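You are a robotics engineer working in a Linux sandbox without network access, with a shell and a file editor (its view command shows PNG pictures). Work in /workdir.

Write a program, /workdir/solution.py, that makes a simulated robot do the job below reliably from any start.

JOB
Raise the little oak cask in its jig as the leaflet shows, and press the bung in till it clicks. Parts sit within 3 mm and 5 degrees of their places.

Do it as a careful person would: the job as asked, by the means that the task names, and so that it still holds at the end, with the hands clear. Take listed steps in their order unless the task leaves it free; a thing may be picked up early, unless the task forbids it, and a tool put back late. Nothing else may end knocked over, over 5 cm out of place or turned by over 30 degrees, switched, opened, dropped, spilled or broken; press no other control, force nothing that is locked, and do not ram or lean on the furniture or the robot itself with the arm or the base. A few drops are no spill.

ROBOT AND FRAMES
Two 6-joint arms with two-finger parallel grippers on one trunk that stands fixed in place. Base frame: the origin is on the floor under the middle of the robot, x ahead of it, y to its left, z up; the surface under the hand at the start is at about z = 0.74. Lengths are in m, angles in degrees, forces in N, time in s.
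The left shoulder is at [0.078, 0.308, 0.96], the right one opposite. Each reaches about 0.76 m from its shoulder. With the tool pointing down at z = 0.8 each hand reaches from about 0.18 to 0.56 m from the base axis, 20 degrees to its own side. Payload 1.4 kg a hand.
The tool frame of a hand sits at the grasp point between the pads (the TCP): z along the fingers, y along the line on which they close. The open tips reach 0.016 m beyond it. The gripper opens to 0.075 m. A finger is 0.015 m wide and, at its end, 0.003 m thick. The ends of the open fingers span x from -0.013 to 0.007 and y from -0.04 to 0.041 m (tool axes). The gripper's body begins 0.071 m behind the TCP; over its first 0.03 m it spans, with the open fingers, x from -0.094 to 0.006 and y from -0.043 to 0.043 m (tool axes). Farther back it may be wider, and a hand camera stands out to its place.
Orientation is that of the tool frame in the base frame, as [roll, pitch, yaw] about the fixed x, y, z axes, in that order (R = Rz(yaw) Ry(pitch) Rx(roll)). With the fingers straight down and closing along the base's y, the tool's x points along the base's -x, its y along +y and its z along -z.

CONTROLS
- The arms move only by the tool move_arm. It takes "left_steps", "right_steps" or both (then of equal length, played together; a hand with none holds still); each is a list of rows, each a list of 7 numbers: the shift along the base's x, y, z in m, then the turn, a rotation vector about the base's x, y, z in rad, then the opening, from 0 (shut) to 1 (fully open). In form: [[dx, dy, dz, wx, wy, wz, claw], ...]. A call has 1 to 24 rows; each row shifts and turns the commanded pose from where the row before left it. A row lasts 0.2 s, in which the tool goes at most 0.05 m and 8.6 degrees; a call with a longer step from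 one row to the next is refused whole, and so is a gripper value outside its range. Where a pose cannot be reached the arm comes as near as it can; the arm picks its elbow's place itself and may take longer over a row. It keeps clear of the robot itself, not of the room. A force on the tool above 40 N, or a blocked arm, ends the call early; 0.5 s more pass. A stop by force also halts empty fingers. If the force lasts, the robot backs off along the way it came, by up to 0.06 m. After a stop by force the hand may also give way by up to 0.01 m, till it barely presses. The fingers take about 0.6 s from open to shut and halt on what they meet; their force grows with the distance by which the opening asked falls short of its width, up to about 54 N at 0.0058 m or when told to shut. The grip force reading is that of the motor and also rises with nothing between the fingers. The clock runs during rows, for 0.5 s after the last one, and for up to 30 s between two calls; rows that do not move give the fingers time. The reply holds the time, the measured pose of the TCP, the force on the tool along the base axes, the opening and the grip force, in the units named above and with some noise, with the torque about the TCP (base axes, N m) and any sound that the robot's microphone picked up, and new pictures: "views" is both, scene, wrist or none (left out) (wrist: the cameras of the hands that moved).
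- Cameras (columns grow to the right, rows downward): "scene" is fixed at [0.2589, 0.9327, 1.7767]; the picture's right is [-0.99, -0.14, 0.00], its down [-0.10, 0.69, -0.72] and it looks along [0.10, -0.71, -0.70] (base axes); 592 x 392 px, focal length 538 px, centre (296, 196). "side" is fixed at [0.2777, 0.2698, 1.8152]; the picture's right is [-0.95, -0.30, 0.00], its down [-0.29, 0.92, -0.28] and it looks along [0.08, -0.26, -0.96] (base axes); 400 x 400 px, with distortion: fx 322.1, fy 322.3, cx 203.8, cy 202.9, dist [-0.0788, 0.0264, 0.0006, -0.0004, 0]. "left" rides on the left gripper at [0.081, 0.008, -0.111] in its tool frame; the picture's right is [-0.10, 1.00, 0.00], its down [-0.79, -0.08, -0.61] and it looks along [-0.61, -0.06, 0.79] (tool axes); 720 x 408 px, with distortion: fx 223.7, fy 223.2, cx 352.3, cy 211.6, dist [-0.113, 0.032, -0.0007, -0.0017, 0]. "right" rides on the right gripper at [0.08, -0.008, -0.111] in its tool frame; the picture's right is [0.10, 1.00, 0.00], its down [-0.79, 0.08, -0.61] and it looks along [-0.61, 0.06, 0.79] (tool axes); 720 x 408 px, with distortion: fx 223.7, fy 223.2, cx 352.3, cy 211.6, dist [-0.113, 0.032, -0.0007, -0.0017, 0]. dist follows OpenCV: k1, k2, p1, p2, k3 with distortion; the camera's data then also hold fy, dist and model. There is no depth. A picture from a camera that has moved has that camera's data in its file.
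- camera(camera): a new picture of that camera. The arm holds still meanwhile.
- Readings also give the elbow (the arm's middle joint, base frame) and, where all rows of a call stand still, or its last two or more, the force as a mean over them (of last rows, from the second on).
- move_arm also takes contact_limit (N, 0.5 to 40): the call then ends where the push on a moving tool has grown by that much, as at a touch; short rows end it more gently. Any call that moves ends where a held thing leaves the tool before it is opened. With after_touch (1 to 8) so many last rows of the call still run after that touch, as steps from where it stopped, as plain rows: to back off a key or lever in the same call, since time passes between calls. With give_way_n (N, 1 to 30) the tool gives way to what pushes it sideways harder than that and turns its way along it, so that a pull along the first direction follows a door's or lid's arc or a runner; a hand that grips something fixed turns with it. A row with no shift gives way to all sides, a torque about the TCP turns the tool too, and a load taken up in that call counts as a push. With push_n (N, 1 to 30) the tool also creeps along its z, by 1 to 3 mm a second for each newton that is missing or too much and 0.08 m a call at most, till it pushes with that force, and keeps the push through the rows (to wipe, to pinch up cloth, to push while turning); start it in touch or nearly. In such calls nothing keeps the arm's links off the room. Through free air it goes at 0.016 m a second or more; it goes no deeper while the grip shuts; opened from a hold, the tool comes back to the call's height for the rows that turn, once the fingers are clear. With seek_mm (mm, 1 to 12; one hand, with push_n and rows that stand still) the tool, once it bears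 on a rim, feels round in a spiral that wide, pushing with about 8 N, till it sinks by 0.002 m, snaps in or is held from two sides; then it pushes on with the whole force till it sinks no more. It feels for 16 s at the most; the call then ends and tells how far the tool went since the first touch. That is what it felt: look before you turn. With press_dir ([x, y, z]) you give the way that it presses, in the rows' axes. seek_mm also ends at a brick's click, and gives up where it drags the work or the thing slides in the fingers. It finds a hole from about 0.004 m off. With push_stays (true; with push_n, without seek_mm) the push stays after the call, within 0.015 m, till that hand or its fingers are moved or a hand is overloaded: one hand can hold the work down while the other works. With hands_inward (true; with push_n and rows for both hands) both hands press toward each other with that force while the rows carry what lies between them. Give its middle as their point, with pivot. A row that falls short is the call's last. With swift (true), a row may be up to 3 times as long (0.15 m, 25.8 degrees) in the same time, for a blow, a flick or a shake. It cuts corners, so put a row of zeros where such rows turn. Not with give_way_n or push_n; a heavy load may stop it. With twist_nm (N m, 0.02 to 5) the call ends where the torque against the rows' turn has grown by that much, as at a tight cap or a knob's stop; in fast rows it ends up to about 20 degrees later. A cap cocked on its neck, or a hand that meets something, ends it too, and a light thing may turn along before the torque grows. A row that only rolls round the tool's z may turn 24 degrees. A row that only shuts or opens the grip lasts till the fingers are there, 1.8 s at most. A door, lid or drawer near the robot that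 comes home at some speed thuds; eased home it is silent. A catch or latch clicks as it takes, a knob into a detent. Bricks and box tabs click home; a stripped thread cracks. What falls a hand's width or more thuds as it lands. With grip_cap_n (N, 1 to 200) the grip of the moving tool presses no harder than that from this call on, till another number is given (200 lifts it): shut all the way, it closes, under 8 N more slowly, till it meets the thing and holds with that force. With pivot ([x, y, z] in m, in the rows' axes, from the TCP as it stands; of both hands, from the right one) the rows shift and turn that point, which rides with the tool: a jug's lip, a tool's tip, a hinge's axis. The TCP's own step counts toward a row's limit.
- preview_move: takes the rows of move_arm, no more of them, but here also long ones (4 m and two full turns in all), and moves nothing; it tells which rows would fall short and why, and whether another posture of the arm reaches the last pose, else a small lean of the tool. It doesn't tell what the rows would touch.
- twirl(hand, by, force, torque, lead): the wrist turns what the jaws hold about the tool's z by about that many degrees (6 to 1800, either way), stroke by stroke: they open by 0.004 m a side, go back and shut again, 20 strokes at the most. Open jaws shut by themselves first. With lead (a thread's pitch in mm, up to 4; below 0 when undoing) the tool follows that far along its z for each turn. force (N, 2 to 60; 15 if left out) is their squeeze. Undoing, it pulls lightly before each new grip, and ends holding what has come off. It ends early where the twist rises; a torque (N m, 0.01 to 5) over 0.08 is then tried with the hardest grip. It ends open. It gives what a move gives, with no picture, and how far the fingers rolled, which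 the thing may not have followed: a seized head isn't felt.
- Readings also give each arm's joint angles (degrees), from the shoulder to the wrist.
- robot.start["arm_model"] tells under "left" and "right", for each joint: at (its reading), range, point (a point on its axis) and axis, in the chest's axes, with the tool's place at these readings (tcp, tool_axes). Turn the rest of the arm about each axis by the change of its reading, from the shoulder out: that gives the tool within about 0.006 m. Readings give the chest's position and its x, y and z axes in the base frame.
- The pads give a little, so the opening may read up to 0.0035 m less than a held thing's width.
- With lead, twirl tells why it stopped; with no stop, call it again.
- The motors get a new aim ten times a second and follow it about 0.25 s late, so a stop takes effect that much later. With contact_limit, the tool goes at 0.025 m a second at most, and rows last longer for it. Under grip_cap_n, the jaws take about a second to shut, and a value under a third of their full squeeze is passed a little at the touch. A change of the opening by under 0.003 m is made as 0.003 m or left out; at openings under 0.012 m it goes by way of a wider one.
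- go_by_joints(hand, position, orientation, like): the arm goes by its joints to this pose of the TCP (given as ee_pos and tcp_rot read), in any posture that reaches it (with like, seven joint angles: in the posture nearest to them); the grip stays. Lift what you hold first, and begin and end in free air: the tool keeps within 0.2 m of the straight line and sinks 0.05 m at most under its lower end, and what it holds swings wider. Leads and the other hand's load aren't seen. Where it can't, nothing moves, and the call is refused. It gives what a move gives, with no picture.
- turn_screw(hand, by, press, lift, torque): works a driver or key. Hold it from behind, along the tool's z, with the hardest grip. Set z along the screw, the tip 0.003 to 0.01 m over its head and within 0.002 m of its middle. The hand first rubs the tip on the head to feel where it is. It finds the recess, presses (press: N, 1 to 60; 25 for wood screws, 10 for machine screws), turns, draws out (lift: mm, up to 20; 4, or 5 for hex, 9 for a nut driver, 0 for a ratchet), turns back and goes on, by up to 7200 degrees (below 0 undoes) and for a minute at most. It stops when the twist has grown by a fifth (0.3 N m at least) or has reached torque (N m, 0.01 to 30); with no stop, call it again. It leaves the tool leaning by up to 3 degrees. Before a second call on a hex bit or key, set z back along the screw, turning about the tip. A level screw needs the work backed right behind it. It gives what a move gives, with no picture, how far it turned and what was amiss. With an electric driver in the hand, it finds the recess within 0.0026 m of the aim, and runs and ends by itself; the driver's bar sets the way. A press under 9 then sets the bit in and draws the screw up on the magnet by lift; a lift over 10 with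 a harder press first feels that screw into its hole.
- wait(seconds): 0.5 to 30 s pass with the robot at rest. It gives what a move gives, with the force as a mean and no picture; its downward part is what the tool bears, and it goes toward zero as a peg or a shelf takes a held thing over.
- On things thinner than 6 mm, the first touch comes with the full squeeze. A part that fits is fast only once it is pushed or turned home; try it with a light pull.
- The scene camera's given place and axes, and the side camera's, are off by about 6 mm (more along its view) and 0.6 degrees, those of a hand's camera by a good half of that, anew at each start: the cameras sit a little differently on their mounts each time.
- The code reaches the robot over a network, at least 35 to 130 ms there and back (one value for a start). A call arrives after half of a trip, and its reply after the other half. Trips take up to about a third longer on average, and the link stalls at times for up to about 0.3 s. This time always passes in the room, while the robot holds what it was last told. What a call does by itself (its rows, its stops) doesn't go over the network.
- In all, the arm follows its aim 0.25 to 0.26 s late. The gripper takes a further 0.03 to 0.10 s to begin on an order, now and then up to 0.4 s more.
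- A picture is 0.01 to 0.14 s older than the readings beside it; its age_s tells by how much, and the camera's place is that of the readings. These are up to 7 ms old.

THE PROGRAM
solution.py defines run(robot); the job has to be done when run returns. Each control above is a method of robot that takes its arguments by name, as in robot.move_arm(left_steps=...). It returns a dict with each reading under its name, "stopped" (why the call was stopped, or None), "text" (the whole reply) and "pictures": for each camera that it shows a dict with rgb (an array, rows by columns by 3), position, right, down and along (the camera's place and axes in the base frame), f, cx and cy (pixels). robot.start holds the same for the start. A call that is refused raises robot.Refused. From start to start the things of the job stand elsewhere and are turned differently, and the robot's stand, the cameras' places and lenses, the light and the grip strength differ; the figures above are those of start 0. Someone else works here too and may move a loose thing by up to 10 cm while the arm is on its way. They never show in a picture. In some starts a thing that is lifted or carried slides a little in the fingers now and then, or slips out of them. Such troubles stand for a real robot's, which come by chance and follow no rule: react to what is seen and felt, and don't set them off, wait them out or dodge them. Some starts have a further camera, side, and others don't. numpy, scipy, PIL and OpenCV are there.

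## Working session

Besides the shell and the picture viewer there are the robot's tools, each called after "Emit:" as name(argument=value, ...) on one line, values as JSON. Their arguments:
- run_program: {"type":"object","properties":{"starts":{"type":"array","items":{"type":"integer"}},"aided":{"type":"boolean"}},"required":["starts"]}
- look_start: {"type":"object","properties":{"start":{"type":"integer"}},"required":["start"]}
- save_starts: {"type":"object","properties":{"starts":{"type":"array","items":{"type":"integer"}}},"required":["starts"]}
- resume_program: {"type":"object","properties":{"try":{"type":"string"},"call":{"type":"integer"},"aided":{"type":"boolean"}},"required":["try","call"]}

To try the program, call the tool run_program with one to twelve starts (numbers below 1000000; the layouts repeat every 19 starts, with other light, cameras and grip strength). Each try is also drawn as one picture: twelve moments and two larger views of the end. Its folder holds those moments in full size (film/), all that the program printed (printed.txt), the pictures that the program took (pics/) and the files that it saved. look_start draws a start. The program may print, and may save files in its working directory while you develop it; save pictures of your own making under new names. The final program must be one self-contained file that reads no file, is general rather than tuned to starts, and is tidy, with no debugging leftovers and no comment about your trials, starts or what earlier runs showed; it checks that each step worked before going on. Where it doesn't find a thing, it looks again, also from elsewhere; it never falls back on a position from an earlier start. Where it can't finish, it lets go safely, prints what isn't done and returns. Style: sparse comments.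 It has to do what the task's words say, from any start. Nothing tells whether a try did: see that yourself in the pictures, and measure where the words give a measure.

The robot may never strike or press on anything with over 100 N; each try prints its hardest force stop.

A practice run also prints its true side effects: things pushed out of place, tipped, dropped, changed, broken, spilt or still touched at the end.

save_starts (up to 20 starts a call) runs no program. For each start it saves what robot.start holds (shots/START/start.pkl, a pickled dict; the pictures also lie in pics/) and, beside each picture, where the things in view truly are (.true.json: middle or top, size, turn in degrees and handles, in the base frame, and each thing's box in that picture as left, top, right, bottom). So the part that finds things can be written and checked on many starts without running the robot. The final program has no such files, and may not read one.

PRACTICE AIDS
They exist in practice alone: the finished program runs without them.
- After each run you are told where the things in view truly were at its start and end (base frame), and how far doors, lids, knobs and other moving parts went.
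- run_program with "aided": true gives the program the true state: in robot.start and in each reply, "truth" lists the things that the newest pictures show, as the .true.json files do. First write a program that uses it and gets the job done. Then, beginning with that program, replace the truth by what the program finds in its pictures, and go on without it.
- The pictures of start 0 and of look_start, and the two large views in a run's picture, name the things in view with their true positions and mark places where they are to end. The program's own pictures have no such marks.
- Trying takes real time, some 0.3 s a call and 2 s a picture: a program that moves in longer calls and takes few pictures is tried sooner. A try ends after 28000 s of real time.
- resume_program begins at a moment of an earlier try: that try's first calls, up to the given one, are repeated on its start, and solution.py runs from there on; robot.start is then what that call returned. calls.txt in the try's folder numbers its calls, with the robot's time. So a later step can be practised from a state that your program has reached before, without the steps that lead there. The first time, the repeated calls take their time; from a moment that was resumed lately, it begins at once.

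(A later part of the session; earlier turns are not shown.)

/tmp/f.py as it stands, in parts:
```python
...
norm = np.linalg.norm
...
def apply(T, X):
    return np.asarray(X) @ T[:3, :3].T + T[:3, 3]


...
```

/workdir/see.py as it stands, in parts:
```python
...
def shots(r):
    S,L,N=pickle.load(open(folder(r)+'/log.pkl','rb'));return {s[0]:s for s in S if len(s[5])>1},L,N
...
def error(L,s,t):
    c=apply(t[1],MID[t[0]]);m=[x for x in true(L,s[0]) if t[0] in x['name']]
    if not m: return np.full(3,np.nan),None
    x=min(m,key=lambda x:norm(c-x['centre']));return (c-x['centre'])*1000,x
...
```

```bash
cd /workdir; export OMP_NUM_THREADS=1; cat > t37.py <<'EOF'
from see import *
np.set_printoptions(precision=1,suppress=True,linewidth=250)
r=sys.argv[1];S,L,N=shots(r)
for n in range(int(sys.argv[2]),int(sys.argv[3])):
    k,rep=L[n-1];h='left' if 'left_steps' in k else 'right';rows=np.array(k[h+'_steps'])
    s=''
    if n in S:
        t=[t for t in S[n][5] if t[4]] or [min((t for t in S[n][5] if t[0]=='stave'),key=lambda t:norm((t[1]-S[n][3])[:3,3]))]
        e,x=error(L,S[n],t[0]);s=f"est foot {t[0][1][:3,3]*1000} top {apply(t[0][1],(0,0,.134))*1000} true {np.array(x['centre'])*1000} {x.get('turn',x.get('turn_deg'))} {x.get('tilt','')}" if x else ''
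    print(n,len(rows),rows[:,:3].sum(0)*1000,np.degrees(rows[:,3:6].sum(0)),np.array(rep[h+'_ee_pos'])*1000,rep[h+'_ft_force'],rep[h+'_width'],rep[h+'_grip_force'],s)
EOF
python3 t37.py 031_start9 132 149; python3 t37.py 029_start28 138 152; sed -n '/STEP 4/,/STEP 5/p' runs/029_start28/notes.txt
```

```text
132 8 [  5.5  -0.1 -21.3] [0.1 2.4 0.1] [519.9 313.3 898.5] [-6.9, 1.3, -1.8] 0.0279 0.1 
133 1 [0. 0. 0.] [0. 0. 0.] [519.9 313.3 898.5] [-6.1, 1.2, -0.7] 0.0279 0.0 est foot [514.5 315.3 747.9] top [515.5 315.2 881.9] true [508. 316. 818.] None 0
134 1 [ 2.1 -0.7 10.5] [ 0.6 -1.9  0. ] [519.5 312.5 898.8] [-5.5, 1.4, -2.2] 0.0279 0.0 
135 2 [0. 0. 0.] [0. 0. 0.] [515.4 313.8 899.9] [-1.0, 0.5, -0.2] 0.0085 35.2 
136 2 [0. 0. 0.] [0. 0. 0.] [515.3 313.8 900. ] [-2.0, 0.3, -0.2] 0.0085 35.4 
137 8 [-4.1 -2.5 30.9] [ 0.8 -4.  -0.7] [510.6 311.  901.9] [8.3, -1.3, -5.0] 0.0082 34.8 
138 1 [0. 0. 0.] [0. 0. 0.] [510.9 310.7 902.3] [7.5, -2.4, -4.7] 0.0082 34.4 est foot [515.8 315.8 752.4] top [509.2 315.3 886.3] true [506. 315. 820.] None 3
139 7 [  5.5   2.9 -42. ] [-1.7  3.3  2.2] [512.9 312.6 902.4] [-6.8, 1.3, 0.9] 0.0082 34.4 
140 8 [-6.1  2.3 40. ] [ 1.5 -4.4 -0.8] [510.2 312.5 902.7] [6.4, -2.0, -4.9] 0.0082 35.1 
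141 1 [0. 0. 0.] [0. 0. 0.] [510.2 312.5 903.1] [5.9, -2.9, -3.5] 0.0082 35.0 est foot [515.9 314.5 753.9] top [508.9 314.7 887.7] true [506. 315. 821.] None 3
142 7 [  4.8   3.4 -37. ] [0.6 4.4 0.7] [513.1 313.  902.6] [-6.0, 1.4, 0.5] 0.0082 34.4 
143 8 [-5.  -2.9 36.5] [-0.5 -4.8 -0.4] [510.1 312.6 902.8] [7.5, -2.8, -4.4] 0.0085 34.6 
144 1 [0. 0. 0.] [0. 0. 0.] [510.1 312.6 903.1] [8.8, -1.9, -3.6] 0.0085 35.4 est foot [515.8 314.2 754.2] top [508.7 314.5 888. ] true [506. 315. 821.] None 3
145 7 [ 10.3   2.2 -37.6] [0.3 3.1 0.4] [514.  313.4 900.3] [-7.4, 0.4, 0.3] 0.0085 35.1 
146 1 [-11.3  -5.3  10.9] [-0.7  2.4 -1.4] [512.9 313.3 900.2] [-3.2, 1.4, -1.5] 0.0085 35.1 
147 2 [0. 0. 0.] [0. 0. 0.] [512.6 312.5 900.2] [-1.7, 0.5, -0.1] 0.0286 0.1 
148 12 [-11.4  -1.7  55.9] [ 0.5 -8.8 -0.9] [503.6 312.6 952.4] [4.1, -1.7, 1.7] 0.0286 0.1 
138 8 [  5.6  -0.2 -21.4] [0.1 2.3 0.1] [519.7 313.3 897.6] [-5.8, 1.1, -0.8] 0.0284 0.0 
139 1 [0. 0. 0.] [0. 0. 0.] [519.8 313.3 897.6] [-6.4, 0.9, -0.9] 0.0284 0.1 est foot [515.3 315.1 747.9] top [515.8 315.4 881.9] true [508. 316. 818.] None 0
140 1 [ 2.3 -1.1 10. ] [ 0.8 -2.1 -0.3] [520.1 312.9 898. ] [-3.6, 1.0, -0.6] 0.0284 0.0 
141 2 [0. 0. 0.] [0. 0. 0.] [514.4 313.6 898.9] [-1.2, 0.1, 1.1] 0.0086 34.0 
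142 2 [0. 0. 0.] [0. 0. 0.] [514.3 313.6 899. ] [-0.3, 0.4, 0.4] 0.0086 33.6 
143 8 [-4.5 -2.5 31.1] [ 0.8 -3.8 -0.3] [510.4 312.3 900.2] [7.7, -2.1, -4.9] 0.0083 32.5 
144 1 [0. 0. 0.] [0. 0. 0.] [510.5 312.1 900.6] [7.3, -1.6, -5.6] 0.0083 32.2 est foot [517.1 314.3 749.3] top [509.2 315.2 883.1] true [506. 316. 820.] None 3
145 7 [  9.    7.9 -37.2] [ 0.7  4.  -0.5] [513.4 314.3 899.1] [-7.7, 1.6, -0.6] 0.0083 32.4 
146 8 [-9.4 -7.  37.5] [-0.3 -4.3 -0.2] [509.5 310.6 910.2] [4.5, -2.0, -1.5] 0.0083 32.8 
147 1 [0. 0. 0.] [0. 0. 0.] [507.6 311.2 920.7] [1.6, -0.4, -1.2] 0.0083 33.2 est foot [516.6 316.1 770. ] top [506.4 314.8 903.6] true [504. 316. 840.] None 5
148 10 [-14.    0.5  28.7] [-1.  -5.3 -0.2] [501.9 312.6 952.7] [4.9, -1.7, 0.9] 0.0083 31.9 
149 24 [  33.4 -186.3   73.2] [-28.7 -13.5 -85. ] [ 527.7  135.1 1032.5] [-5.1, 1.9, -2.9] 0.0083 32.7 
150 24 [  36.6 -118.2 -109.6] [  3.4 -38.6 -67. ] [567.9   5.2 934.2] [1.1, -1.0, 1.1] 0.0083 31.6 
151 1 [0. 0. 0.] [0. 0. 0.] [568.3   5.1 934.4] [-0.2, -0.8, 1.3] 0.0083 32.4 est foot [577.4 -39.2 809.9] top [565.6  -4.1 938.7] true [571. -20. 877.] None 15
132 STEP 4 (20,) 37
132 plan 6.232 left stave [514.  315.4] lean 44 [0.  4.8 0. ]
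142 grip stave [ 0.7  0.   1.6 -0.   0.2  0. ] 0.0086
144 held stave 0.8998 59 0.0083 [ -0.5   3.4 146.4 101.9 100.9 -42.2]
144 jam True [ 14.6   0.8 -19.9   0.2  -3.3   0.2]
147 held stave 0.8451 86 0.0083 [ -0.3   3.5 146.3 102.5 101.6 -41.9]
148 way [2.1] [-6.  -1.5 -0.1] [-7.5 -1.5 -0.1] [-16.   -4.   -0.6] [31.1 34.3 63.1]
151 held stave 0.9548 123 0.0083 [ -0.6   3.7 146.8 102.5 100.2 -37.3]
170 stair 21 [-0.6 -0.7  0.  -0.9 -0.6  0.4] 0.9781
177 stair 13 [-0.4 -0.5 -0.  -0.5 -0.4  0. ] 0.9324
181 stair 6 [-0.4 -0.1 -0.1 -0.1  0.3  0.6] 0.9479
181 floor [-0.1 -0.4] [ 0.1  0.2 -0.1] [-0.6 -0.3 -3.9] 0
185 let go stave 0.9152 102 [ 0.1  1.  -0.  -1.7  0.6  7. ]
185 STEP 5 (60,) 53
```

```bash
cd /workdir; for s in 1 2 4; do echo == $s; sed -n '/STEP 4/,$p' runs/031_start$s/notes.txt | cut -c1-260; done
```

```text
== 1
156 STEP 4 (20,) 55
156 plan 2.956 left stave [505.8 314.2] lean 44 [ 0.  -1.2  0. ]
174 grip stave [ 0.3 -0.   0.2  0.   0.1 -0. ] 0.0083
176 held stave 0.8875 78 0.0082 [ -1.    2.5 145.6 103.2  97.3 -40. ]
177 way [0.3] [-2.  0.  0.] [-3.2  0.   0. ] [-10.   0.   0.] [44.9 45.4 59.6]
179 inject [478.2 313.6 825.4]
179 setback injected drop
181 dropped stave [477.8 313.6 824.7] [505.8 314.  747.8]
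187 candidates [(np.float64(0.51), 'stave on its back', array([0.4, 0.3]), 94), (np.float64(0.55), 'stave on its back', array([0.4, 0.3]), 94), (np.float64(0.79), 'stave on its back', array([0.4, 0.3]), 94), (np.float64(0.77), 'stave on its face', array([0.6, 
187 FAIL Awkward('no way to take a part to its place') [('fit', 1920), ('attempt', 1904), ('recover', 1898), ('stand_up', 1616), ('shift', 1593), ('fetch', 1555)]
== 2
127 STEP 4 (20,) 46
127 plan 3.158 left stave [503.7 320.8] lean 44 [0.  1.8 0. ]
139 grip stave [-0.6 -0.  -1.2  0.   0.2 -0. ] 0.0087
141 held stave 0.9333 77 0.0087 [ -0.6   3.  142.4 101.9 101.1 -41.1]
142 way [0.6] [-2.  -1.5 -0. ] [-3.2 -1.5 -0. ] [-10.   -4.   -0.3] [40.4 41.  62. ]
144 inject [418.3 123.4 841.4]
144 setback injected drop
146 dropped stave [418.7 123.5 841.8] [503.9 320.4 747.9]
151 candidates [(np.float64(0.4), 'stave on its back', array([ 0.3, -0. ]), 0), (np.float64(0.34), 'stave on its back', array([0.5, 0.2]), 0), (np.float64(0.39), 'stave on its back', array([0.5, 0.2]), 0), (np.float64(0.73), 'stave on its face', array([0.7, 0.
153 candidates [(np.float64(0.4), 'stave on its back', array([ 0.6, -0. ]), 146), (np.float64(0.34), 'stave on its back', array([ 0.6, -0. ]), 166), (np.float64(0.38), 'stave on its back', array([ 0.6, -0. ]), 154), (np.float64(0.87), 'stave on its face', arra
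155 candidates [(np.float64(0.36), 'stave on its back', array([ 0.3, -0. ]), 0), (np.float64(0.38), 'stave on its back', array([0.6, 0.1]), 86), (np.float64(0.36), 'stave on its back', array([0.6, 0.1]), 86), (np.float64(0.69), 'stave on its face', array([0.6,
158 candidates [(np.float64(0.41), 'stave on its back', array([ 0.3, -0.1]), 0), (np.float64(0.45), 'stave on its back', array([ 0.5, -0.2]), 2), (np.float64(0.35), 'stave on its back', array([ 0.7, -0.1]), 100), (np.float64(0.91), 'stave on its face', array([
160 candidates [(np.float64(0.44), 'stave on its back', array([ 0.6, -0.4]), 54), (np.float64(0.44), 'stave on its back', array([ 0.5, -0.3]), 2), (np.float64(0.41), 'stave on its back', array([ 0.6, -0.4]), 58), (np.float64(0.95), 'stave on its face', array([
161 FAIL Awkward('no way to take a part to its place') [('fit', 1920), ('attempt', 1904), ('recover', 1898), ('stand_up', 1616), ('shift', 1593), ('fetch', 1555)]
== 4
135 STEP 4 (20,) 53
135 plan 4.08 left stave [510.7 317.2] lean 44 [0.  1.8 0. ]
145 grip stave [ 1.1  0.   1.6 -0.   0.   0. ] 0.0084
147 held stave 0.8704 76 0.0084 [ -0.8   3.3 146.  102.7  99.7 -41.5]
148 way [0.7] [-2.  -1.5 -0. ] [-3.2 -1.5 -0. ] [-10.   -4.   -0.3] [38.5 39.2 60.9]
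150 inject [517.7 278.6 920.9]
150 setback injected drop
152 dropped stave [517.8 279.3 921.1] [510.6 317.  747.9]
157 candidates [(np.float64(0.36), 'stave on its back', array([0.5, 0.3]), 0), (np.float64(0.37), 'stave on its back', array([0.6, 0.3]), 96), (np.float64(0.39), 'stave on its back', array([0.6, 0.3]), 96), (np.float64(0.66), 'stave on its face', array([0.6, 0
159 candidates [(np.float64(0.39), 'stave on its back', array([0.6, 0.4]), 114), (np.float64(0.37), 'stave on its back', array([0.5, 0.2]), 0), (np.float64(0.3), 'stave on its back', array([0.6, 0.1]), 60), (np.float64(0.71), 'stave on its face', array([0.6, 0
161 candidates [(np.float64(0.41), 'stave on its back', array([0.6, 0.1]), 62), (np.float64(0.41), 'stave on its back', array([0.6, 0.1]), 62), (np.float64(0.4), 'stave on its back', array([0.6, 0.1]), 34), (np.float64(0.67), 'stave on its face', array([0.6, 0
164 candidates [(np.float64(0.44), 'stave on its back', array([ 0.3, -0.1]), 0), (np.float64(0.44), 'stave on its back', array([ 0.5, -0.2]), -2), (np.float64(0.39), 'stave on its back', array([ 0.7, -0.1]), 104), (np.float64(0.86), 'stave on its face', array(
165 FAIL Awkward('no way to take a part to its place') [('fit', 1920), ('attempt', 1904), ('recover', 1898), ('stand_up', 1616), ('shift', 1593), ('fetch', 1555)]
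```

```bash
cd /workdir; for s in 5 6; do echo == $s; sed -n '/STEP 4/,$p' runs/031_start$s/notes.txt | grep -v " held \| jam " | cut -c1-200; done
```

```text
== 5
130 STEP 4 (20,) 49
130 plan 4.231 left stave [509. 311.] lean 44 [0.  1.8 0. ]
145 grip stave [ 1.  -0.   0.3 -0.   0.3 -0. ] 0.0085
148 way [0.9] [-4.  -1.5 -0.1] [-5.5 -1.5 -0.1] [-14.   -4.   -0.5] [42.9 44.8 68.3]
150 inject [484.2 303.6 828.7]
150 setback injected drop
152 dropped stave [484.1 303.9 828.8] [509.6 310.7 747.9]
158 candidates [(np.float64(0.92), 'stave on its back', array([0.4, 0.2]), 150), (np.float64(0.78), 'stave on its back', array([0.4, 0.2]), 152), (np.float64(0.71), 'stave on its back', array([0.4, 0.
158 plan 1.056 left stave on its back [364.5 234.9] lean 10 [0. 0. 0.]
167 grip stave on its back [ 0.4  0.  -0.2  0.   0.   0. ] 0.0372
170 way [0.] [ 69.1 -69.5 -69.5] [ 69.1 -69.5 -69.5] [ 69.1 -69.5 -69.5] [147.2 146.9 146. ]
176 stair [[-0.   0.  -1.   0.5]
 [-1.   0.   0.   0.3]
 [ 0.   1.   0.   0.9]
 [ 0.   0.   0.   1. ]] [ 0.8  0.3  0.3  0.5 -0.3 -0.2] 0.9122
181 stair [[-0.   0.  -1.   0.5]
 [-1.   0.   0.   0.3]
 [ 0.   1.   0.   0.8]
 [ 0.   0.   0.   1. ]] [-0.8 -0.6  0.3  0.2  0.1 -0.4] 0.9128
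187 stair [[-0.   0.  -1.   0.5]
 [-1.   0.   0.   0.3]
 [ 0.   1.   0.   0.8]
 [ 0.   0.   0.   1. ]] [ 0.1 -0.3  1.1 -0.6 -0.1 -0.2] 0.8928
193 stood up 0.966 [512.7 311.5 748.4]
193 plan 7.589 left stave [515.3 255.1] lean 41 [0.  4.8 0. ]
207 grip stave [ 0.7  0.   0.5 -0.   0.4  0. ] 0.0085
219 setback it is jammed, or barely in the fingers
219 plan 7.471 left stave [516.9 252.9] lean 41 [0.  4.8 0. ]
230 grip stave [-1.5 -0.  -0.8  0.  -0.2 -0. ] 0.009
242 setback it is jammed, or barely in the fingers
242 plan 7.311 left stave [516.8 252.9] lean 41 [0.  4.8 0. ]
251 grip stave [1.1 0.  1.5 0.  0.  0. ] 0.0085
257 way [1.6] [-6.  -1.5 -0.1] [-7.5 -1.5 -0.1] [-16.   -4.   -0.6] [38.7 40.7 66.2]
276 stair 21 [-0.4 -0.6 -0.5 -0.9 -0.1  0.3] 0.976
281 stair 13 [-0.4  0.5 -0.8 -0.5 -0.  -0.3] 0.9526
285 stair 6 [-0.8  0.4 -1.7 -0.2  0.6 -0.2] 0.9564
285 floor [-0.1  0.4] [-0.4  1.1 -0. ] [-0.7  0.2 -4. ] 0
289 let go stave 0.8735 106 [-0.3  1.  -0.  -1.7  0.2  5.4]
289 STEP 5 (60,) 98
289 plan 4.728 right stave [513.9  87.4] lean 53 [ 0.  -1.5  0. ]
302 grip stave [ 0.2  0.  -0.1 -0.  -0.1 -0. ] 0.0085
305 way [0.1] [-0.4  0.   0. ] [-0.3 -0.   3.7] [ 0.  0. 11.] [55.8 59.3 62.5]
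307 inject [359.7 109.3 946.7]
307 setback injected drop
309 dropped stave [358.8 108.5 945. ] [513.9  87.3 747.9]
314 candidates [(np.float64(0.44), 'stave on its back', array([ 0.6, -0. ]), 162), (np.float64(0.39), 'stave on its back', array([0.4, 0.3]), 138), (np.float64(0.46), 'stave on its back', array([ 0.6,
314 plan 0.1663 left stave on its face [438.9 117.4] lean 10 [0. 0. 0.]
325 grip stave on its face [-0.1 -0.   0.8  0.   0.4  0. ] 0.0372
328 way [0.] [ 69.1 -69.5 -69.5] [ 69.1 -69.5 -69.5] [ 69.1 -69.5 -69.5] [148.8 148.9 148.5]
334 stair [[-0.   0.  -1.   0.5]
 [-1.   0.   0.   0.3]
 [ 0.   1.   0.   0.9]
 [ 0.   0.   0.   1. ]] [ 0.5  0.3 -0.6  0.3 -0.2  0.1] 0.9622
338 stair [[-0.   0.  -1.   0.5]
 [-1.   0.   0.   0.3]
 [ 0.   1.   0.   0.8]
 [ 0.   0.   0.   1. ]] [-0.   0.5 -0.2  0.2 -0.3  0.2] 0.9396
345 stair [[-0.   0.  -1.   0.5]
 [-1.   0.   0.   0.3]
 [ 0.   1.   0.   0.8]
 [ 0.   0.   0.   1. ]] [ 0.1  0.9  0.6 -0.6 -0.2  0.3] 0.9656
351 stood up 0.9975 [514.7 252.9 748.2]
351 plan 5.403 right stave [ 514.  -250.4] lean 50 [ 0.  -1.2  0. ]
361 grip stave [ 0.8 -0.   0.4 -0.   0.2  0. ] 0.008
364 way [0.2] [-0.4  0.   0. ] [-0.3 -0.   3.7] [ 0.  0. 11.] [43.9 48.4 52.5]
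380 stair 21 [-0.5 -0.1  1.9 -0.  -0.5  0.3] 0.9403
384 stair 13 [-0.8  1.1  0.4  0.6 -0.4 -0.9] 0.9407
389 stair 6 [-0.7  0.4 -0.8  0.4  0.1  0.3] 0.9507
389 floor [0.3 0.2] [0.1 0.9 0. ] [-0.7 -0.2 -4.1] 1.103
393 let go stave 0.9954 104 [-1.1 -0.1 -0.  -0.3 -0.  -0.7]
393 STEP 6 (340,) 133
393 plan 4.659 right stave [ 513.5 -361.4] lean 38 [ 0.  -1.5  0. ]
407 grip stave [ 0.2 -0.   0.8  0.  -0.4  0. ] 0.008
409 setback a pose was out of reach
410 way [0.] [0.4 0.  0. ] [ 0.3 -0.  -3.7] [  0.   0. -11.] [55.4 55.5 52.2]
412 inject [ 448.3 -245.8  825.1]
412 setback injected drop
414 dropped stave [ 449.1 -245.8  825.8] [ 513.7 -361.2  747.8]
419 candidates [(np.float64(0.8), 'stave on its back', array([ 0.4, -0.3]), -2), (np.float64(0.79), 'stave on its back', array([ 0.4, -0.3]), 178), (np.float64(0.58), 'stave on its back', array([ 0.4,
419 plan 0.125 right stave on its back [ 431.5 -318.8] lean 0 [  0.   0. 180.]
429 grip stave on its back [ 1.   0.  -0.2  0.  -0.1 -0. ] 0.0345
429 setback the fingers have missed it
431 dropped stave on its back [ 427.5 -316.7  752.7] [ 427.7 -317.   751.5]
434 candidates [(np.float64(0.91), 'stave on its back', array([ 0.4, -0.3]), -2), (np.float64(0.9), 'stave on its back', array([ 0.4, -0.3]), 178), (np.float64(0.51), 'stave on its back', array([ 0.5,
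434 plan 0.2398 right stave on its back [ 432.1 -317.1] lean 0 [  0.   0. 180.]
444 grip stave on its back [-0.5 -0.  -0.   0.  -0.  -0. ] 0.035
447 dropped stave on its back [ 432.5 -317.9  769.5] [ 428.5 -317.1  751.2]
450 candidates [(np.float64(0.85), 'stave on its back', array([ 0.4, -0.3]), 4), (np.float64(0.85), 'stave on its back', array([ 0.4, -0.3]), 4), (np.float64(0.53), 'stave on its back', array([ 0.5, -
450 FAIL Awkward('no way to take a part to its place') [('fit', 1920), ('attempt', 1904), ('recover', 1898), ('stand_up', 1616), ('shift', 1593), ('fetch', 1555)]
== 6
144 STEP 4 (20,) 50
144 plan 3.606 left stave [509.5 312.6] lean 44 [0.  1.8 0. ]
156 grip stave [ 1.2  0.   0.3 -0.   0.6 -0. ] 0.0085
159 way [0.7] [-2.  -1.5 -0. ] [-3.2 -1.5 -0. ] [-10.   -4.   -0.3] [37.2 37.9 60.2]
161 inject [471.9 305.6 814.4]
161 setback injected drop
163 dropped stave [472.2 305.8 814.6] [509.6 312.3 747.9]
168 candidates [(np.float64(0.78), 'stave on its back', array([0.4, 0.4]), 114), (np.float64(0.69), 'stave on its back', array([0.4, 0.4]), 114), (np.float64(0.8), 'stave on its back', array([0.4, 0.4
168 plan 1.075 left stave on its back [357.5 355.3] lean 10 [  0.   0. 180.]
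180 grip stave on its back [-0.4  0.   0.1 -0.   0.1 -0. ] 0.0372
183 way [0.1] [  0.   0. 180.] [  0.   0. 180.] [  0.   0. 180.] [119.7 118.8 117.1]
186 stair [[-1.  -0.   0.   0.4]
 [ 0.  -1.   0.   0.2]
 [ 0.   0.   1.   0.8]
 [ 0.   0.   0.   1. ]] [-0.1  0.6 -0.5  0.4  0.1 -0. ] 0.8136
188 stair [[-1.  -0.   0.   0.4]
 [ 0.  -1.   0.   0.2]
 [ 0.   0.   1.   0.8]
 [ 0.   0.   0.   1. ]] [ 0.2 -0.3 -0.3 -0.1 -0.1 -0. ] 0.771
192 stair [[-1.  -0.   0.   0.4]
 [ 0.  -1.   0.   0.2]
 [ 0.   0.   1.   0.7]
 [ 0.   0.   0.   1. ]] [-0.9  0.1  0.4  0.1  0.1 -0. ] 0.7234
196 setback a part had to be moved to where it is easier to take
196 plan 0.6881 left stave on its back [380.1 220.1] lean 10 [  0.   0. 180.]
208 grip stave on its back [-0.2  0.  -0.3  0.   0.2 -0. ] 0.0372
211 way [0.] [ 69.1 -69.5 -69.5] [ 69.1 -69.5 -69.5] [ 69.1 -69.5 -69.5] [148.7 148.5 147.6]
218 stair [[-0.   0.  -1.   0.5]
 [-1.   0.   0.   0.3]
 [ 0.   1.   0.   0.9]
 [ 0.   0.   0.   1. ]] [-0.3 -1.3  0.1 -0.2 -0.1  0.1] 0.8972
226 stair [[-0.   0.  -1.   0.5]
 [-1.   0.   0.   0.3]
 [ 0.   1.   0.   0.8]
 [ 0.   0.   0.   1. ]] [-0.2 -0.4 -0.4  0.1 -0.1  0.1] 0.8873
235 stair [[-0.   0.  -1.   0.5]
 [-1.   0.   0.   0.3]
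 [ 0.   1.   0.   0.8]
 [ 0.   0.   0.   1. ]] [-0.4 -0.2  0.3 -0.7 -0.1  0.1] 0.8814
241 stood up 0.9447 [509.1 312.7 747.9]
241 plan 6.997 left stave [510.7 256.1] lean 41 [0.  4.8 0. ]
251 grip stave [ 0.1 -0.   1.3 -0.   0.1 -0. ] 0.0087
263 setback it is jammed, or barely in the fingers
263 plan 6.864 left stave [513.8 254.3] lean 41 [0.  4.8 0. ]
278 grip stave [ 0.6  0.   1.2  0.  -0.  -0. ] 0.0087
290 setback it is jammed, or barely in the fingers
290 plan 6.776 left stave [517.8 256.1] lean 41 [0.  4.8 0. ]
292 regained stave 0.5578 0.9808 [-5.6  1.1  1.6 -0.8  5.1  1.3]
302 grip stave [ 0.6 -0.  -0.9 -0.   0.5  0. ] 0.0087
314 setback it is jammed, or barely in the fingers
314 plan 6.862 left stave [513.3 256.3] lean 41 [0.  4.8 0. ]
323 grip stave [ 1.2 -0.  -0.2 -0.   0.1 -0. ] 0.0085
335 setback it is jammed, or barely in the fingers
335 plan 6.676 left stave [511.8 258.9] lean 44 [0.  4.8 0. ]
344 grip stave [-0.   0.   1.2 -0.  -0.2  0. ] 0.0087
356 setback it is jammed, or barely in the fingers
356 plan 6.786 left stave [513.3 258.4] lean 41 [0.  4.8 0. ]
365 grip stave [ 0.2  0.   0.1  0.  -0.  -0. ] 0.0087
368 way [1.] [-4.  -1.5 -0.1] [-5.5 -1.5 -0.1] [-14.   -4.   -0.5] [39.5 41.6 66.7]
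393 stair 21 [ 0.3 -1.3  2.1 -0.9 -0.4  0.1] 0.9264
400 stair 13 [-0.3  0.5 -0.8  0.2  0.6  0.2] 0.9058
405 stair 6 [-0.1 -0.4 -0.2  0.2  0.4 -0.9] 0.9244
405 floor [-0.6  0.4] [-0.9 -0.1 -0.1] [-0.9  0.1 -3.9] 0
409 let go stave 0.8466 114 [ 0.2  0.4 -0.  -0.4  0.1 -1.6]
409 STEP 5 (60,) 108
409 plan 4.923 right stave [509.4  87.9] lean 53 [ 0.  -1.5  0. ]
422 grip stave [ 0.1 -0.   0.4  0.   0.2 -0. ] 0.0088
425 way [0.2] [-0.4  0.   0. ] [-0.3 -0.   3.7] [ 0.  0. 11.] [45.2 50.1 54.9]
427 inject [482.1  95.4 823.4]
427 setback injected drop
429 dropped stave [482.3  95.  823. ] [509.6  87.7 748. ]
434 candidates [(np.float64(0.83), 'stave on its back', array([0.4, 0.1]), 80), (np.float64(0.85), 'stave on its back', array([0.4, 0.1]), 80), (np.float64(0.63), 'stave on its back', array([0.4, 0.1]
434 plan 1.043 right stave on its back [376.4 112.2] lean 20 [0. 0. 0.]
444 grip stave on its back [ 1.1 -0.   0.1  0.   0.1  0. ] 0.035
447 dropped stave on its back [379.5 118.4 766.5] [376.9 112.3 740.8]
451 candidates [(np.float64(0.9), 'stave on its back', array([0.4, 0.1]), 80), (np.float64(0.9), 'stave on its back', array([0.4, 0.1]), 80), (np.float64(0.67), 'stave on its back', array([0.4, 0.1]),
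451 FAIL Awkward('no way to take a part to its place') [('fit', 1920), ('attempt', 1904), ('recover', 1898), ('stand_up', 1616), ('shift', 1593), ('fetch', 1555)]
```

```bash
cd /workdir; export OMP_NUM_THREADS=1; cat slips.py; grep -H "dropped\|setback\|FAIL" runs/02[1-9]_*/notes.txt runs/030_*/notes.txt | grep -v "has been moved" | cut -c1-170
```

```text
from see import *
np.set_printoptions(precision=0,suppress=True,linewidth=200)
for f in sorted(glob.glob('runs/0*/notes.txt')):
    r=f.split('/')[1]
    if r<sys.argv[1]: continue
    try: S,L,N=pickle.load(open(f'runs/{r}/log.pkl','rb'))
    except Exception as e: continue
    base=N[0][0];grips=[n for n in N if n[1]=='grip'];out=[]
    for i,(k,a) in enumerate(L):
        if a['stopped'] and 'left the tool' in a['stopped']:
            h='left' if 'left_steps' in k else 'right';g=[n for n in grips if n[0]<=base+i]
            if g:
                b=L[g[-1][0]-base-1][1];out.append(f"{g[-1][2]} #{len(g)} after {a['time_s']-b['time_s']:.1f}s {(np.array(a[h+'_ee_pos'])-b[h+'_ee_pos'])*1000}")
            else: out.append('?')
    print(r,len(grips),'grips',out)
runs/021_start1/notes.txt:769 setback stopped in row 4 (right hand): the arm was blocked (hand on something outside); the commanded pose is now the measured one
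runs/021_start1/notes.txt:780 setback stopped in row 4 (right hand): the arm was blocked (hand on something outside); the commanded pose is now the measured one
runs/021_start1/notes.txt:798 setback stopped in row 4 (right hand): the arm was blocked (hand on something outside); the commanded pose is now the measured one
runs/021_start1/notes.txt:813 setback stopped in row 4 (right hand): the arm was blocked (hand on something outside); the commanded pose is now the measured one
runs/021_start1/notes.txt:813 FAIL Failed('too many setbacks') [('attempt', 1646)]
runs/021_start2/notes.txt:721 setback a pose was out of reach
runs/021_start2/notes.txt:721 FAIL Failed('no way to take a part to its place') [('attempt', 1642), ('hoop', 1549), ('carry', 1459), ('fetch', 1435)]
runs/021_start3/notes.txt:160 setback stopped in row 6 (left hand): the held thing left the tool; the commanded pose is now the measured one
runs/021_start3/notes.txt:163 dropped stave [511.7 316.4 794.9] [507.4 314.7 748. ]
runs/021_start3/notes.txt:169 setback a pose was out of reach
runs/021_start3/notes.txt:177 setback a pose was out of reach
runs/021_start3/notes.txt:193 setback stopped in row 11 (left hand): the held thing left the tool; the commanded pose is now the measured one
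runs/021_start3/notes.txt:195 FAIL Halted('a pose was out of reach') [('attempt', 1645), ('recover', 1324), ('through', 830)]
runs/021_start5/notes.txt:554 setback the grip has missed
runs/021_start5/notes.txt:557 dropped large hoop [ 406.2 -243.5  741.3] [ 405.  -244.2  740.1]
runs/021_start5/notes.txt:568 setback the grip has missed
runs/021_start5/notes.txt:571 dropped large hoop [ 404.  -243.1  740.2] [ 404.1 -242.6  740.1]
runs/021_start5/notes.txt:582 setback the grip has missed
runs/021_start5/notes.txt:585 dropped large hoop [ 404.1 -242.1  740.6] [ 404.2 -242.6  740.1]
runs/021_start5/notes.txt:596 setback the grip has missed
runs/021_start5/notes.txt:599 dropped large hoop [ 405.6 -242.   741.5] [ 404.1 -242.7  740.2]
runs/021_start5/notes.txt:601 FAIL Failed('too many setbacks') [('attempt', 1646)]
runs/021_start7/notes.txt:95 setback stopped in row 7 (left hand): the held thing left the tool; the commanded pose is now the measured one
runs/021_start7/notes.txt:98 dropped large hoop [396.7 321.5 780.5] [394.9 322.8 740.2]
runs/021_start7/notes.txt:276 setback the stave does not go into the groove
runs/021_start7/notes.txt:277 FAIL TypeError("unsupported operand type(s) for +: 'float' and 'NoneType'") [('attempt', 1642), ('stand', 1513), ('fetch', 1431)]
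runs/021_start9/notes.txt:769 setback stopped in row 4 (right hand): the arm was blocked (hand on something outside); the commanded pose is now the measured one
runs/021_start9/notes.txt:781 setback stopped in row 4 (right hand): the arm was blocked (hand on something outside); the commanded pose is now the measured one
runs/021_start9/notes.txt:807 setback stopped in row 3 (right hand): the arm was blocked (hand on something outside); the commanded pose is now the measured one
runs/021_start9/notes.txt:824 setback stopped in row 3 (right hand): the arm was blocked (hand on something outside); the commanded pose is now the measured one
runs/021_start9/notes.txt:824 FAIL Failed('too many setbacks') [('attempt', 1646)]
runs/022_start0/notes.txt:109 setback stopped in row 1 (right hand): the arm was blocked (hand on something outside); the commanded pose is now the measured one
runs/022_start0/notes.txt:129 setback stopped in row 3 (right hand): the arm was blocked (hand on something outside); the commanded pose is now the measured one
runs/022_start0/notes.txt:151 setback stopped in row 3 (right hand): the arm was blocked (hand on something outside); the commanded pose is now the measured one
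runs/022_start0/notes.txt:167 setback stopped in row 3 (right hand): the arm was blocked (hand on something outside); the commanded pose is now the measured one
runs/022_start0/notes.txt:197 setback stopped in row 3 (right hand): the arm was blocked (hand on something outside); the commanded pose is now the measured one
runs/022_start0/notes.txt:197 FAIL Failed('too many setbacks') [('attempt', 1695)]
runs/022_start1/notes.txt:126 setback stopped in row 3 (right hand): the arm was blocked (hand on something outside); the commanded pose is now the measured one
runs/022_start1/notes.txt:151 setback stopped in row 3 (right hand): the arm was blocked (hand on something outside); the commanded pose is now the measured one
runs/022_start1/notes.txt:168 setback stopped in row 3 (right hand): the arm was blocked (hand on something outside); the commanded pose is now the measured one
runs/022_start1/notes.txt:186 setback stopped in row 3 (right hand): the arm was blocked (hand on something outside); the commanded pose is now the measured one
runs/022_start1/notes.txt:203 setback stopped in row 3 (right hand): the arm was blocked (hand on something outside); the commanded pose is now the measured one
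runs/022_start1/notes.txt:203 FAIL Failed('too many setbacks') [('attempt', 1695)]
runs/022_start10/notes.txt:117 setback stopped in row 3 (right hand): the arm was blocked; the commanded pose is now the measured one
runs/022_start10/notes.txt:132 setback stopped in row 3 (right hand): the arm was blocked; the commanded pose is now the measured one
runs/022_start10/notes.txt:156 setback stopped in row 3 (right hand): the arm was blocked; the commanded pose is now the measured one
runs/022_start10/notes.txt:172 setback stopped in row 3 (right hand): the arm was blocked (hand on something outside); the commanded pose is now the measured one
runs/022_start10/notes.txt:205 setback stopped in row 3 (right hand): the arm was blocked (hand on something outside); the commanded pose is now the measured one
runs/022_start10/notes.txt:205 FAIL Failed('too many setbacks') [('attempt', 1695)]
runs/022_start2/notes.txt:104 setback stopped in row 3 (right hand): the arm was blocked (hand on something outside); the commanded pose is now the measured one
runs/022_start2/notes.txt:134 setback stopped in row 3 (right hand): the arm was blocked (hand on something outside); the commanded pose is now the measured one
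runs/022_start2/notes.txt:154 setback stopped in row 3 (right hand): the arm was blocked (hand on something outside); the commanded pose is now the measured one
runs/022_start2/notes.txt:182 setback stopped in row 3 (right hand): the arm was blocked (hand on something outside); the commanded pose is now the measured one
runs/022_start2/notes.txt:212 setback stopped in row 3 (right hand): the arm was blocked (hand on something outside); the commanded pose is now the measured one
runs/022_start2/notes.txt:212 FAIL Failed('too many setbacks') [('attempt', 1695)]
runs/022_start4/notes.txt:102 setback stopped in row 3 (right hand): the arm was blocked; the commanded pose is now the measured one
runs/022_start4/notes.txt:107 setback a pose was out of reach
runs/022_start4/notes.txt:108 setback a pose was out of reach
runs/022_start4/notes.txt:109 setback a pose was out of reach
runs/022_start4/notes.txt:110 setback a pose was out of reach
runs/022_start4/notes.txt:110 FAIL Failed('too many setbacks') [('attempt', 1695)]
runs/022_start6/notes.txt:26 setback stopped in row 7 (right hand): the held thing left the tool; the commanded pose is now the measured one
runs/022_start6/notes.txt:28 dropped head [ 376.9 -108.8  787.5] [ 375.  -110.9  740.4]
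runs/022_start6/notes.txt:123 setback stopped in row 3 (right hand): the arm was blocked; the commanded pose is now the measured one
runs/022_start6/notes.txt:137 setback stopped in row 4 (right hand): the force on the tool passed its limit at 40 N (the readings are from after the stop); the commanded 
runs/022_start6/notes.txt:206 setback the bung has not clicked
runs/022_start6/notes.txt:228 setback stopped in row 3 (right hand): the arm was blocked (hand on something outside); the commanded pose is now the measured one
runs/022_start6/notes.txt:245 setback stopped in row 3 (right hand): the force on the tool passed its limit at 40 N (the readings are from after the stop); the commanded 
runs/022_start6/notes.txt:263 setback stopped in row 3 (right hand): the arm was blocked (hand on something outside); the commanded pose is now the measured one
runs/022_start6/notes.txt:283 setback stopped in row 3 (right hand): the arm was blocked (hand on something outside); the commanded pose is now the measured one
runs/022_start6/notes.txt:283 FAIL Failed('too many setbacks') [('attempt', 1695)]
runs/022_start9/notes.txt:117 setback stopped in row 3 (right hand): the arm was blocked (hand on something outside); the commanded pose is now the measured one
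runs/022_start9/notes.txt:147 setback stopped in row 3 (right hand): the arm was blocked (hand on something outside); the commanded pose is now the measured one
runs/022_start9/notes.txt:166 setback stopped in row 3 (right hand): the arm was blocked (hand on something outside); the commanded pose is now the measured one
runs/022_start9/notes.txt:196 setback stopped in row 3 (right hand): the arm was blocked (hand on something outside); the commanded pose is now the measured one
runs/022_start9/notes.txt:216 setback stopped in row 3 (right hand): the arm was blocked (hand on something outside); the commanded pose is now the measured one
runs/022_start9/notes.txt:216 FAIL Failed('too many setbacks') [('attempt', 1695)]
runs/023_start4/notes.txt:115 FAIL Setback('the bung has not clicked') [('drive', 1699)]
runs/023_start6/notes.txt:116 FAIL Setback('the bung has not clicked') [('drive', 1699)]
runs/023_start8/notes.txt:59 FAIL Halted('stopped in row 1 (right hand): the held thing left the tool; the commanded pose is now the measured one') [('stop', 1677), ('car
runs/024_start0/notes.txt:403 setback the stave does not go into the groove
runs/024_start0/notes.txt:444 setback the stave does not go into the groove
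runs/024_start0/notes.txt:485 setback the stave does not go into the groove
runs/024_start0/notes.txt:807 setback stopped in row 3 (right hand): the held thing left the tool; the commanded pose is now the measured one
runs/024_start0/notes.txt:809 dropped small hoop [545.7 -48.6 889. ] [ 391.1 -431.4  740. ]
runs/024_start0/notes.txt:871 FAIL Failed('could not find: small hoop') [('attempt', 1679), ('recover', 1358), ('seek', 1206), ('survey', 1191)]
runs/024_start10/notes.txt:328 setback it is jammed, or barely in the fingers
runs/024_start10/notes.txt:343 setback it is jammed, or barely in the fingers
runs/024_start10/notes.txt:362 setback it is jammed, or barely in the fingers
runs/024_start10/notes.txt:377 setback it is jammed, or barely in the fingers
runs/024_start10/notes.txt:392 setback it is jammed, or barely in the fingers
runs/024_start10/notes.txt:392 FAIL Failed('too many setbacks') [('attempt', 1685)]
runs/024_start11/notes.txt:77 setback stopped in row 8 (right hand): the held thing left the tool; the commanded pose is now the measured one
runs/024_start11/notes.txt:79 dropped bottom [435.2  12.3 788.4] [433.3  10.2 739.8]
runs/024_start11/notes.txt:100 setback stopped in row 6 (right hand): the held thing left the tool; the commanded pose is now the measured one
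runs/024_start11/notes.txt:102 dropped bottom [443.4   3.4 830.4] [379.3  37.3 739.8]
runs/024_start11/notes.txt:117 setback stopped in row 8 (right hand): the held thing left the tool; the commanded pose is now the measured one
runs/024_start11/notes.txt:119 dropped bottom [407.   42.  787.6] [405.1  40.1 739.8]
runs/024_start11/notes.txt:254 setback the stave does not go into the groove
runs/024_start11/notes.txt:296 setback the stave does not go into the groove
runs/024_start11/notes.txt:525 setback it is jammed, or barely in the fingers
runs/024_start11/notes.txt:710 setback stopped in row 9 (right hand): the held thing left the tool; the commanded pose is now the measured one
runs/024_start11/notes.txt:712 dropped large hoop [ 417.6 -251.7  786.5] [ 416.  -250.6  740.1]
runs/024_start11/notes.txt:915 setback it is not in the fingers as it should be
runs/024_start11/notes.txt:917 dropped bung [ 569.4 -367.5  739.7] [ 568.6 -367.1  739.1]
runs/024_start11/notes.txt:929 setback it is not in the fingers as it should be
runs/024_start11/notes.txt:931 dropped bung [ 568.7 -368.4  740.7] [ 567.8 -367.6  739.9]
runs/024_start11/notes.txt:943 setback it is not in the fingers as it should be
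runs/024_start11/notes.txt:945 dropped bung [ 569.  -367.2  740.6] [ 568.3 -368.   739.9]
runs/024_start11/notes.txt:957 setback it is not in the fingers as it should be
runs/024_start11/notes.txt:959 dropped bung [ 569.6 -367.   740.7] [ 568.5 -366.7  740. ]
runs/024_start11/notes.txt:971 setback it is not in the fingers as it should be
runs/024_start11/notes.txt:971 FAIL Failed('too many setbacks') [('attempt', 1685)]
runs/024_start13/notes.txt:533 FAIL Failed('a stave does not stand in its place') [('attempt', 1681), ('stand', 1563)]
runs/024_start15/notes.txt:787 setback the bung has not clicked
runs/024_start15/notes.txt:787 FAIL Failed('no way to take a part to its place') [('attempt', 1681), ('stop', 1654), ('carry', 1498), ('fetch', 1474)]
runs/024_start4/notes.txt:833 setback the bung has not clicked
runs/024_start4/notes.txt:891 setback the bung has not clicked
runs/024_start4/notes.txt:955 FAIL Failed('could not find: bung') [('attempt', 1681), ('stop', 1654), ('carry', 1498), ('fetch', 1477), ('take', 1283), ('seek', 1206), ('
runs/024_start6/notes.txt:589 setback the stave does not go into the groove
runs/024_start6/notes.txt:833 setback the bung has not clicked
runs/024_start6/notes.txt:854 setback it is jammed, or barely in the fingers
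runs/024_start6/notes.txt:878 setback a pose was out of reach
runs/024_start6/notes.txt:878 FAIL Failed('no way to take a part to its place') [('attempt', 1681), ('stop', 1654), ('carry', 1498), ('fetch', 1474)]
runs/024_start8/notes.txt:235 setback stopped in row 8 (right hand): the held thing left the tool; the commanded pose is now the measured one
runs/024_start8/notes.txt:237 dropped stave [514.5  89.  783.9] [508.4  85.9 748. ]
runs/024_start8/notes.txt:392 setback the fingers do not get to their place
runs/024_start8/notes.txt:420 setback it is not in the fingers as it should be
runs/024_start8/notes.txt:422 dropped stave [532.8 199.4 769.1] [509.  199.1 748.1]
runs/024_start8/notes.txt:446 setback it is not in the fingers as it should be
runs/024_start8/notes.txt:448 dropped stave [523.7 198.3 767.9] [509.  199.1 748.2]
runs/024_start8/notes.txt:468 setback the fingers do not get to their place
runs/024_start8/notes.txt:483 setback the fingers do not get to their place
runs/024_start8/notes.txt:483 FAIL Failed('too many setbacks') [('attempt', 1685)]
runs/027_start11/notes.txt:34 setback stopped in row 7 (right hand): the held thing left the tool; the commanded pose is now the measured one
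runs/027_start11/notes.txt:36 dropped head [ 385.1 -103.5  820.7] [ 394.6 -113.9  740.4]
runs/027_start11/notes.txt:67 FAIL Failed('no way to take a part to its place') [('attempt', 1739), ('stop', 1687), ('carry', 1515), ('fetch', 1491)]
runs/028_start10/notes.txt:435 setback stopped in row 7 (right hand): the held thing left the tool; the commanded pose is now the measured one
runs/028_start10/notes.txt:437 dropped stave [ 512.3 -256.4  772.3] [ 510.7 -256.2  747.8]
runs/028_start12/notes.txt:360 setback stopped in row 7 (left hand): the held thing left the tool; the commanded pose is now the measured one
runs/028_start12/notes.txt:362 dropped stave [506.3 149.6 773.5] [503.3 148.9 748.2]
runs/028_start13/notes.txt:474 setback stopped in row 6 (left hand): the held thing left the tool; the commanded pose is now the measured one
runs/028_start13/notes.txt:476 dropped stave [516.4 207.2 774.2] [510.8 206.7 747.9]
runs/028_start17/notes.txt:55 FAIL Failed('could not find: large hoop, bung') [('survey', 1208)]
runs/028_start18/notes.txt:827 setback a pose was out of reach
runs/028_start18/notes.txt:829 dropped bung [524.5 -49.3 884.7] [ 546.1 -466.1  740.2]
runs/028_start18/notes.txt:846 setback a pose was out of reach
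runs/028_start18/notes.txt:861 setback the fingers do not get to their place
runs/028_start18/notes.txt:878 setback the fingers do not get to their place
runs/028_start18/notes.txt:893 setback the fingers do not get to their place
runs/028_start18/notes.txt:908 setback the fingers do not get to their place
runs/028_start18/notes.txt:923 setback the fingers do not get to their place
runs/028_start18/notes.txt:928 setback stopped in row 3 (right hand): the force on the tool passed its limit at 40 N (the readings are from after the stop); the commanded
runs/028_start18/notes.txt:965 setback it is not in the fingers as it should be
runs/028_start18/notes.txt:967 dropped bung [529.1 -47.  904.6] [533.4 -44.4 904.1]
runs/028_start18/notes.txt:998 setback it is not in the fingers as it should be
runs/028_start18/notes.txt:998 FAIL Failed('too many setbacks') [('attempt', 1743)]
runs/028_start3/notes.txt:149 setback stopped in row 7 (left hand): the held thing left the tool; the commanded pose is now the measured one
runs/028_start3/notes.txt:151 dropped stave [509.8 316.9 772.8] [507.2 315.  748. ]
runs/028_start7/notes.txt:557 setback the stave does not go into the groove
runs/028_start7/notes.txt:601 setback the stave does not go into the groove
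runs/028_start7/notes.txt:648 setback the stave does not go into the groove
runs/028_start7/notes.txt:696 setback the stave does not go into the groove
runs/028_start7/notes.txt:744 setback the stave does not go into the groove
runs/028_start7/notes.txt:791 setback the stave does not go into the groove
runs/028_start7/notes.txt:838 setback the stave does not go into the groove
runs/028_start7/notes.txt:880 setback the stave does not go into the groove
runs/028_start7/notes.txt:928 setback the stave does not go into the groove
runs/028_start7/notes.txt:969 setback the stave does not go into the groove
runs/028_start7/notes.txt:969 FAIL Failed('too many setbacks') [('attempt', 1743)]
runs/028_start8/notes.txt:614 setback stopped in row 8 (right hand): the held thing left the tool; the commanded pose is now the measured one
runs/028_start8/notes.txt:616 dropped large hoop [ 389.6 -243.   760.3] [ 389.8 -243.4  740.1]
runs/028_start8/notes.txt:636 setback it is jammed, or barely in the fingers
runs/028_start8/notes.txt:646 setback stopped in row 7 (right hand): the held thing left the tool; the commanded pose is now the measured one
runs/028_start8/notes.txt:648 dropped large hoop [ 380.7 -235.7  758.8] [ 381.1 -236.8  740.5]
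runs/028_start8/notes.txt:666 setback stopped in row 5 (right hand): the held thing left the tool; the commanded pose is now the measured one
runs/028_start8/notes.txt:668 dropped large hoop [ 390.7 -196.9  811.6] [ 372.6 -239.3  740.2]
runs/028_start8/notes.txt:736 setback it is jammed, or barely in the fingers
runs/028_start8/notes.txt:749 setback stopped in row 7 (right hand): the held thing left the tool; the commanded pose is now the measured one
runs/028_start8/notes.txt:751 dropped small hoop [ 398.8 -382.7  758.1] [ 398.9 -382.1  740. ]
runs/029_start19/notes.txt:31 setback stopped in row 6 (right hand): the held thing left the tool; the commanded pose is now the measured one
runs/029_start19/notes.txt:33 dropped small hoop [430.3  72.1 839.1] [384.3 159.6 740.2]
runs/029_start19/notes.txt:633 setback stopped in row 8 (right hand): the held thing left the tool; the commanded pose is now the measured one
runs/029_start19/notes.txt:635 dropped small hoop [ 392.5 -431.3  758.9] [ 392.8 -430.3  740.1]
runs/029_start20/notes.txt:408 setback stopped in row 7 (left hand): the held thing left the tool; the commanded pose is now the measured one
runs/029_start20/notes.txt:410 dropped stave [508.8  91.  773.7] [505.5  91.9 748.1]
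runs/029_start25/notes.txt:314 setback the stave does not go into the groove
runs/029_start25/notes.txt:499 setback stopped in row 8 (right hand): the held thing left the tool; the commanded pose is now the measured one
runs/029_start25/notes.txt:501 dropped stave [ 514.8 -251.7  772.4] [ 506.3 -251.   747.7]
runs/029_start25/notes.txt:727 setback stopped in row 3 (right hand): the held thing left the tool; the commanded pose is now the measured one
runs/029_start25/notes.txt:729 dropped small hoop [540.5 -53.9 895.1] [ 391.8 -434.5  739.9]
runs/029_start28/notes.txt:413 setback the stave does not go into the groove
runs/029_start36/notes.txt:785 FAIL Failed('too many setbacks') [('fit', 1848), ('attempt', 1839)]
runs/030_start27/notes.txt:395 setback stopped in row 6 (right hand): the held thing left the tool; the commanded pose is now the measured one
runs/030_start27/notes.txt:397 dropped stave [ 511.  -198.   797.6] [ 506.7 -197.8  747.7]
runs/030_start30/notes.txt:99 setback stopped in row 7 (left hand): the held thing left the tool; the commanded pose is now the measured one
runs/030_start30/notes.txt:101 dropped large hoop [403.8 295.  759.6] [402.8 295.2 740.1]
runs/030_start31/notes.txt:199 setback stopped in row 6 (left hand): the held thing left the tool; the commanded pose is now the measured one
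runs/030_start31/notes.txt:201 dropped stave [471.9 243.8 834.3] [503.2 259.7 747.9]
runs/030_start31/notes.txt:205 FAIL Failed('a stave has got away') [('fit', 1863), ('attempt', 1847), ('recover', 1841), ('seek', 1236)]
runs/030_start32/notes.txt:652 setback stopped in row 3 (right hand): the held thing left the tool; the commanded pose is now the measured one
runs/030_start32/notes.txt:654 dropped small hoop [539.7 -43.6 897.4] [ 413.3 -448.   739.9]
runs/030_start48/notes.txt:328 setback stopped in row 8 (left hand): the held thing left the tool; the commanded pose is now the measured one
runs/030_start48/notes.txt:330 dropped stave [518.7 197.1 775.2] [514.  195.3 747.9]
runs/030_start49/notes.txt:648 setback stopped in row 7 (right hand): the held thing left the tool; the commanded pose is now the measured one
runs/030_start49/notes.txt:650 dropped small hoop [ 414.6 -426.7  786.4] [ 413.4 -427.   739.9]
```

```bash
cd /workdir; export OMP_NUM_THREADS=1; python3 see.py 031_start6 "434,436,440,442,447,451" "stave on" 700 3 && cp v/a.png v/b.png; python3 see.py 031_start1 "187" - 700 1; sed -n '/^434/,$p' runs/031_start6/notes.txt | cut -c1-200
```

```text
434 candidates [(np.float64(0.83), 'stave on its back', array([0.4, 0.1]), 80), (np.float64(0.85), 'stave on its back', array([0.4, 0.1]), 80), (np.float64(0.63), 'stave on its back', array([0.4, 0.1]
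434 plan 1.043 right stave on its back [376.4 112.2] lean 20 [0. 0. 0.]
444 grip stave on its back [ 1.1 -0.   0.1  0.   0.1  0. ] 0.035
445 setback stopped in row 5 (right hand): the held thing left the tool; the commanded pose is now the measured one
447 dropped stave on its back [379.5 118.4 766.5] [376.9 112.3 740.8]
451 candidates [(np.float64(0.9), 'stave on its back', array([0.4, 0.1]), 80), (np.float64(0.9), 'stave on its back', array([0.4, 0.1]), 80), (np.float64(0.67), 'stave on its back', array([0.4, 0.1]),
451 FAIL Awkward('no way to take a part to its place') [('fit', 1920), ('attempt', 1904), ('recover', 1898), ('stand_up', 1616), ('shift', 1593), ('fetch', 1555)]
```

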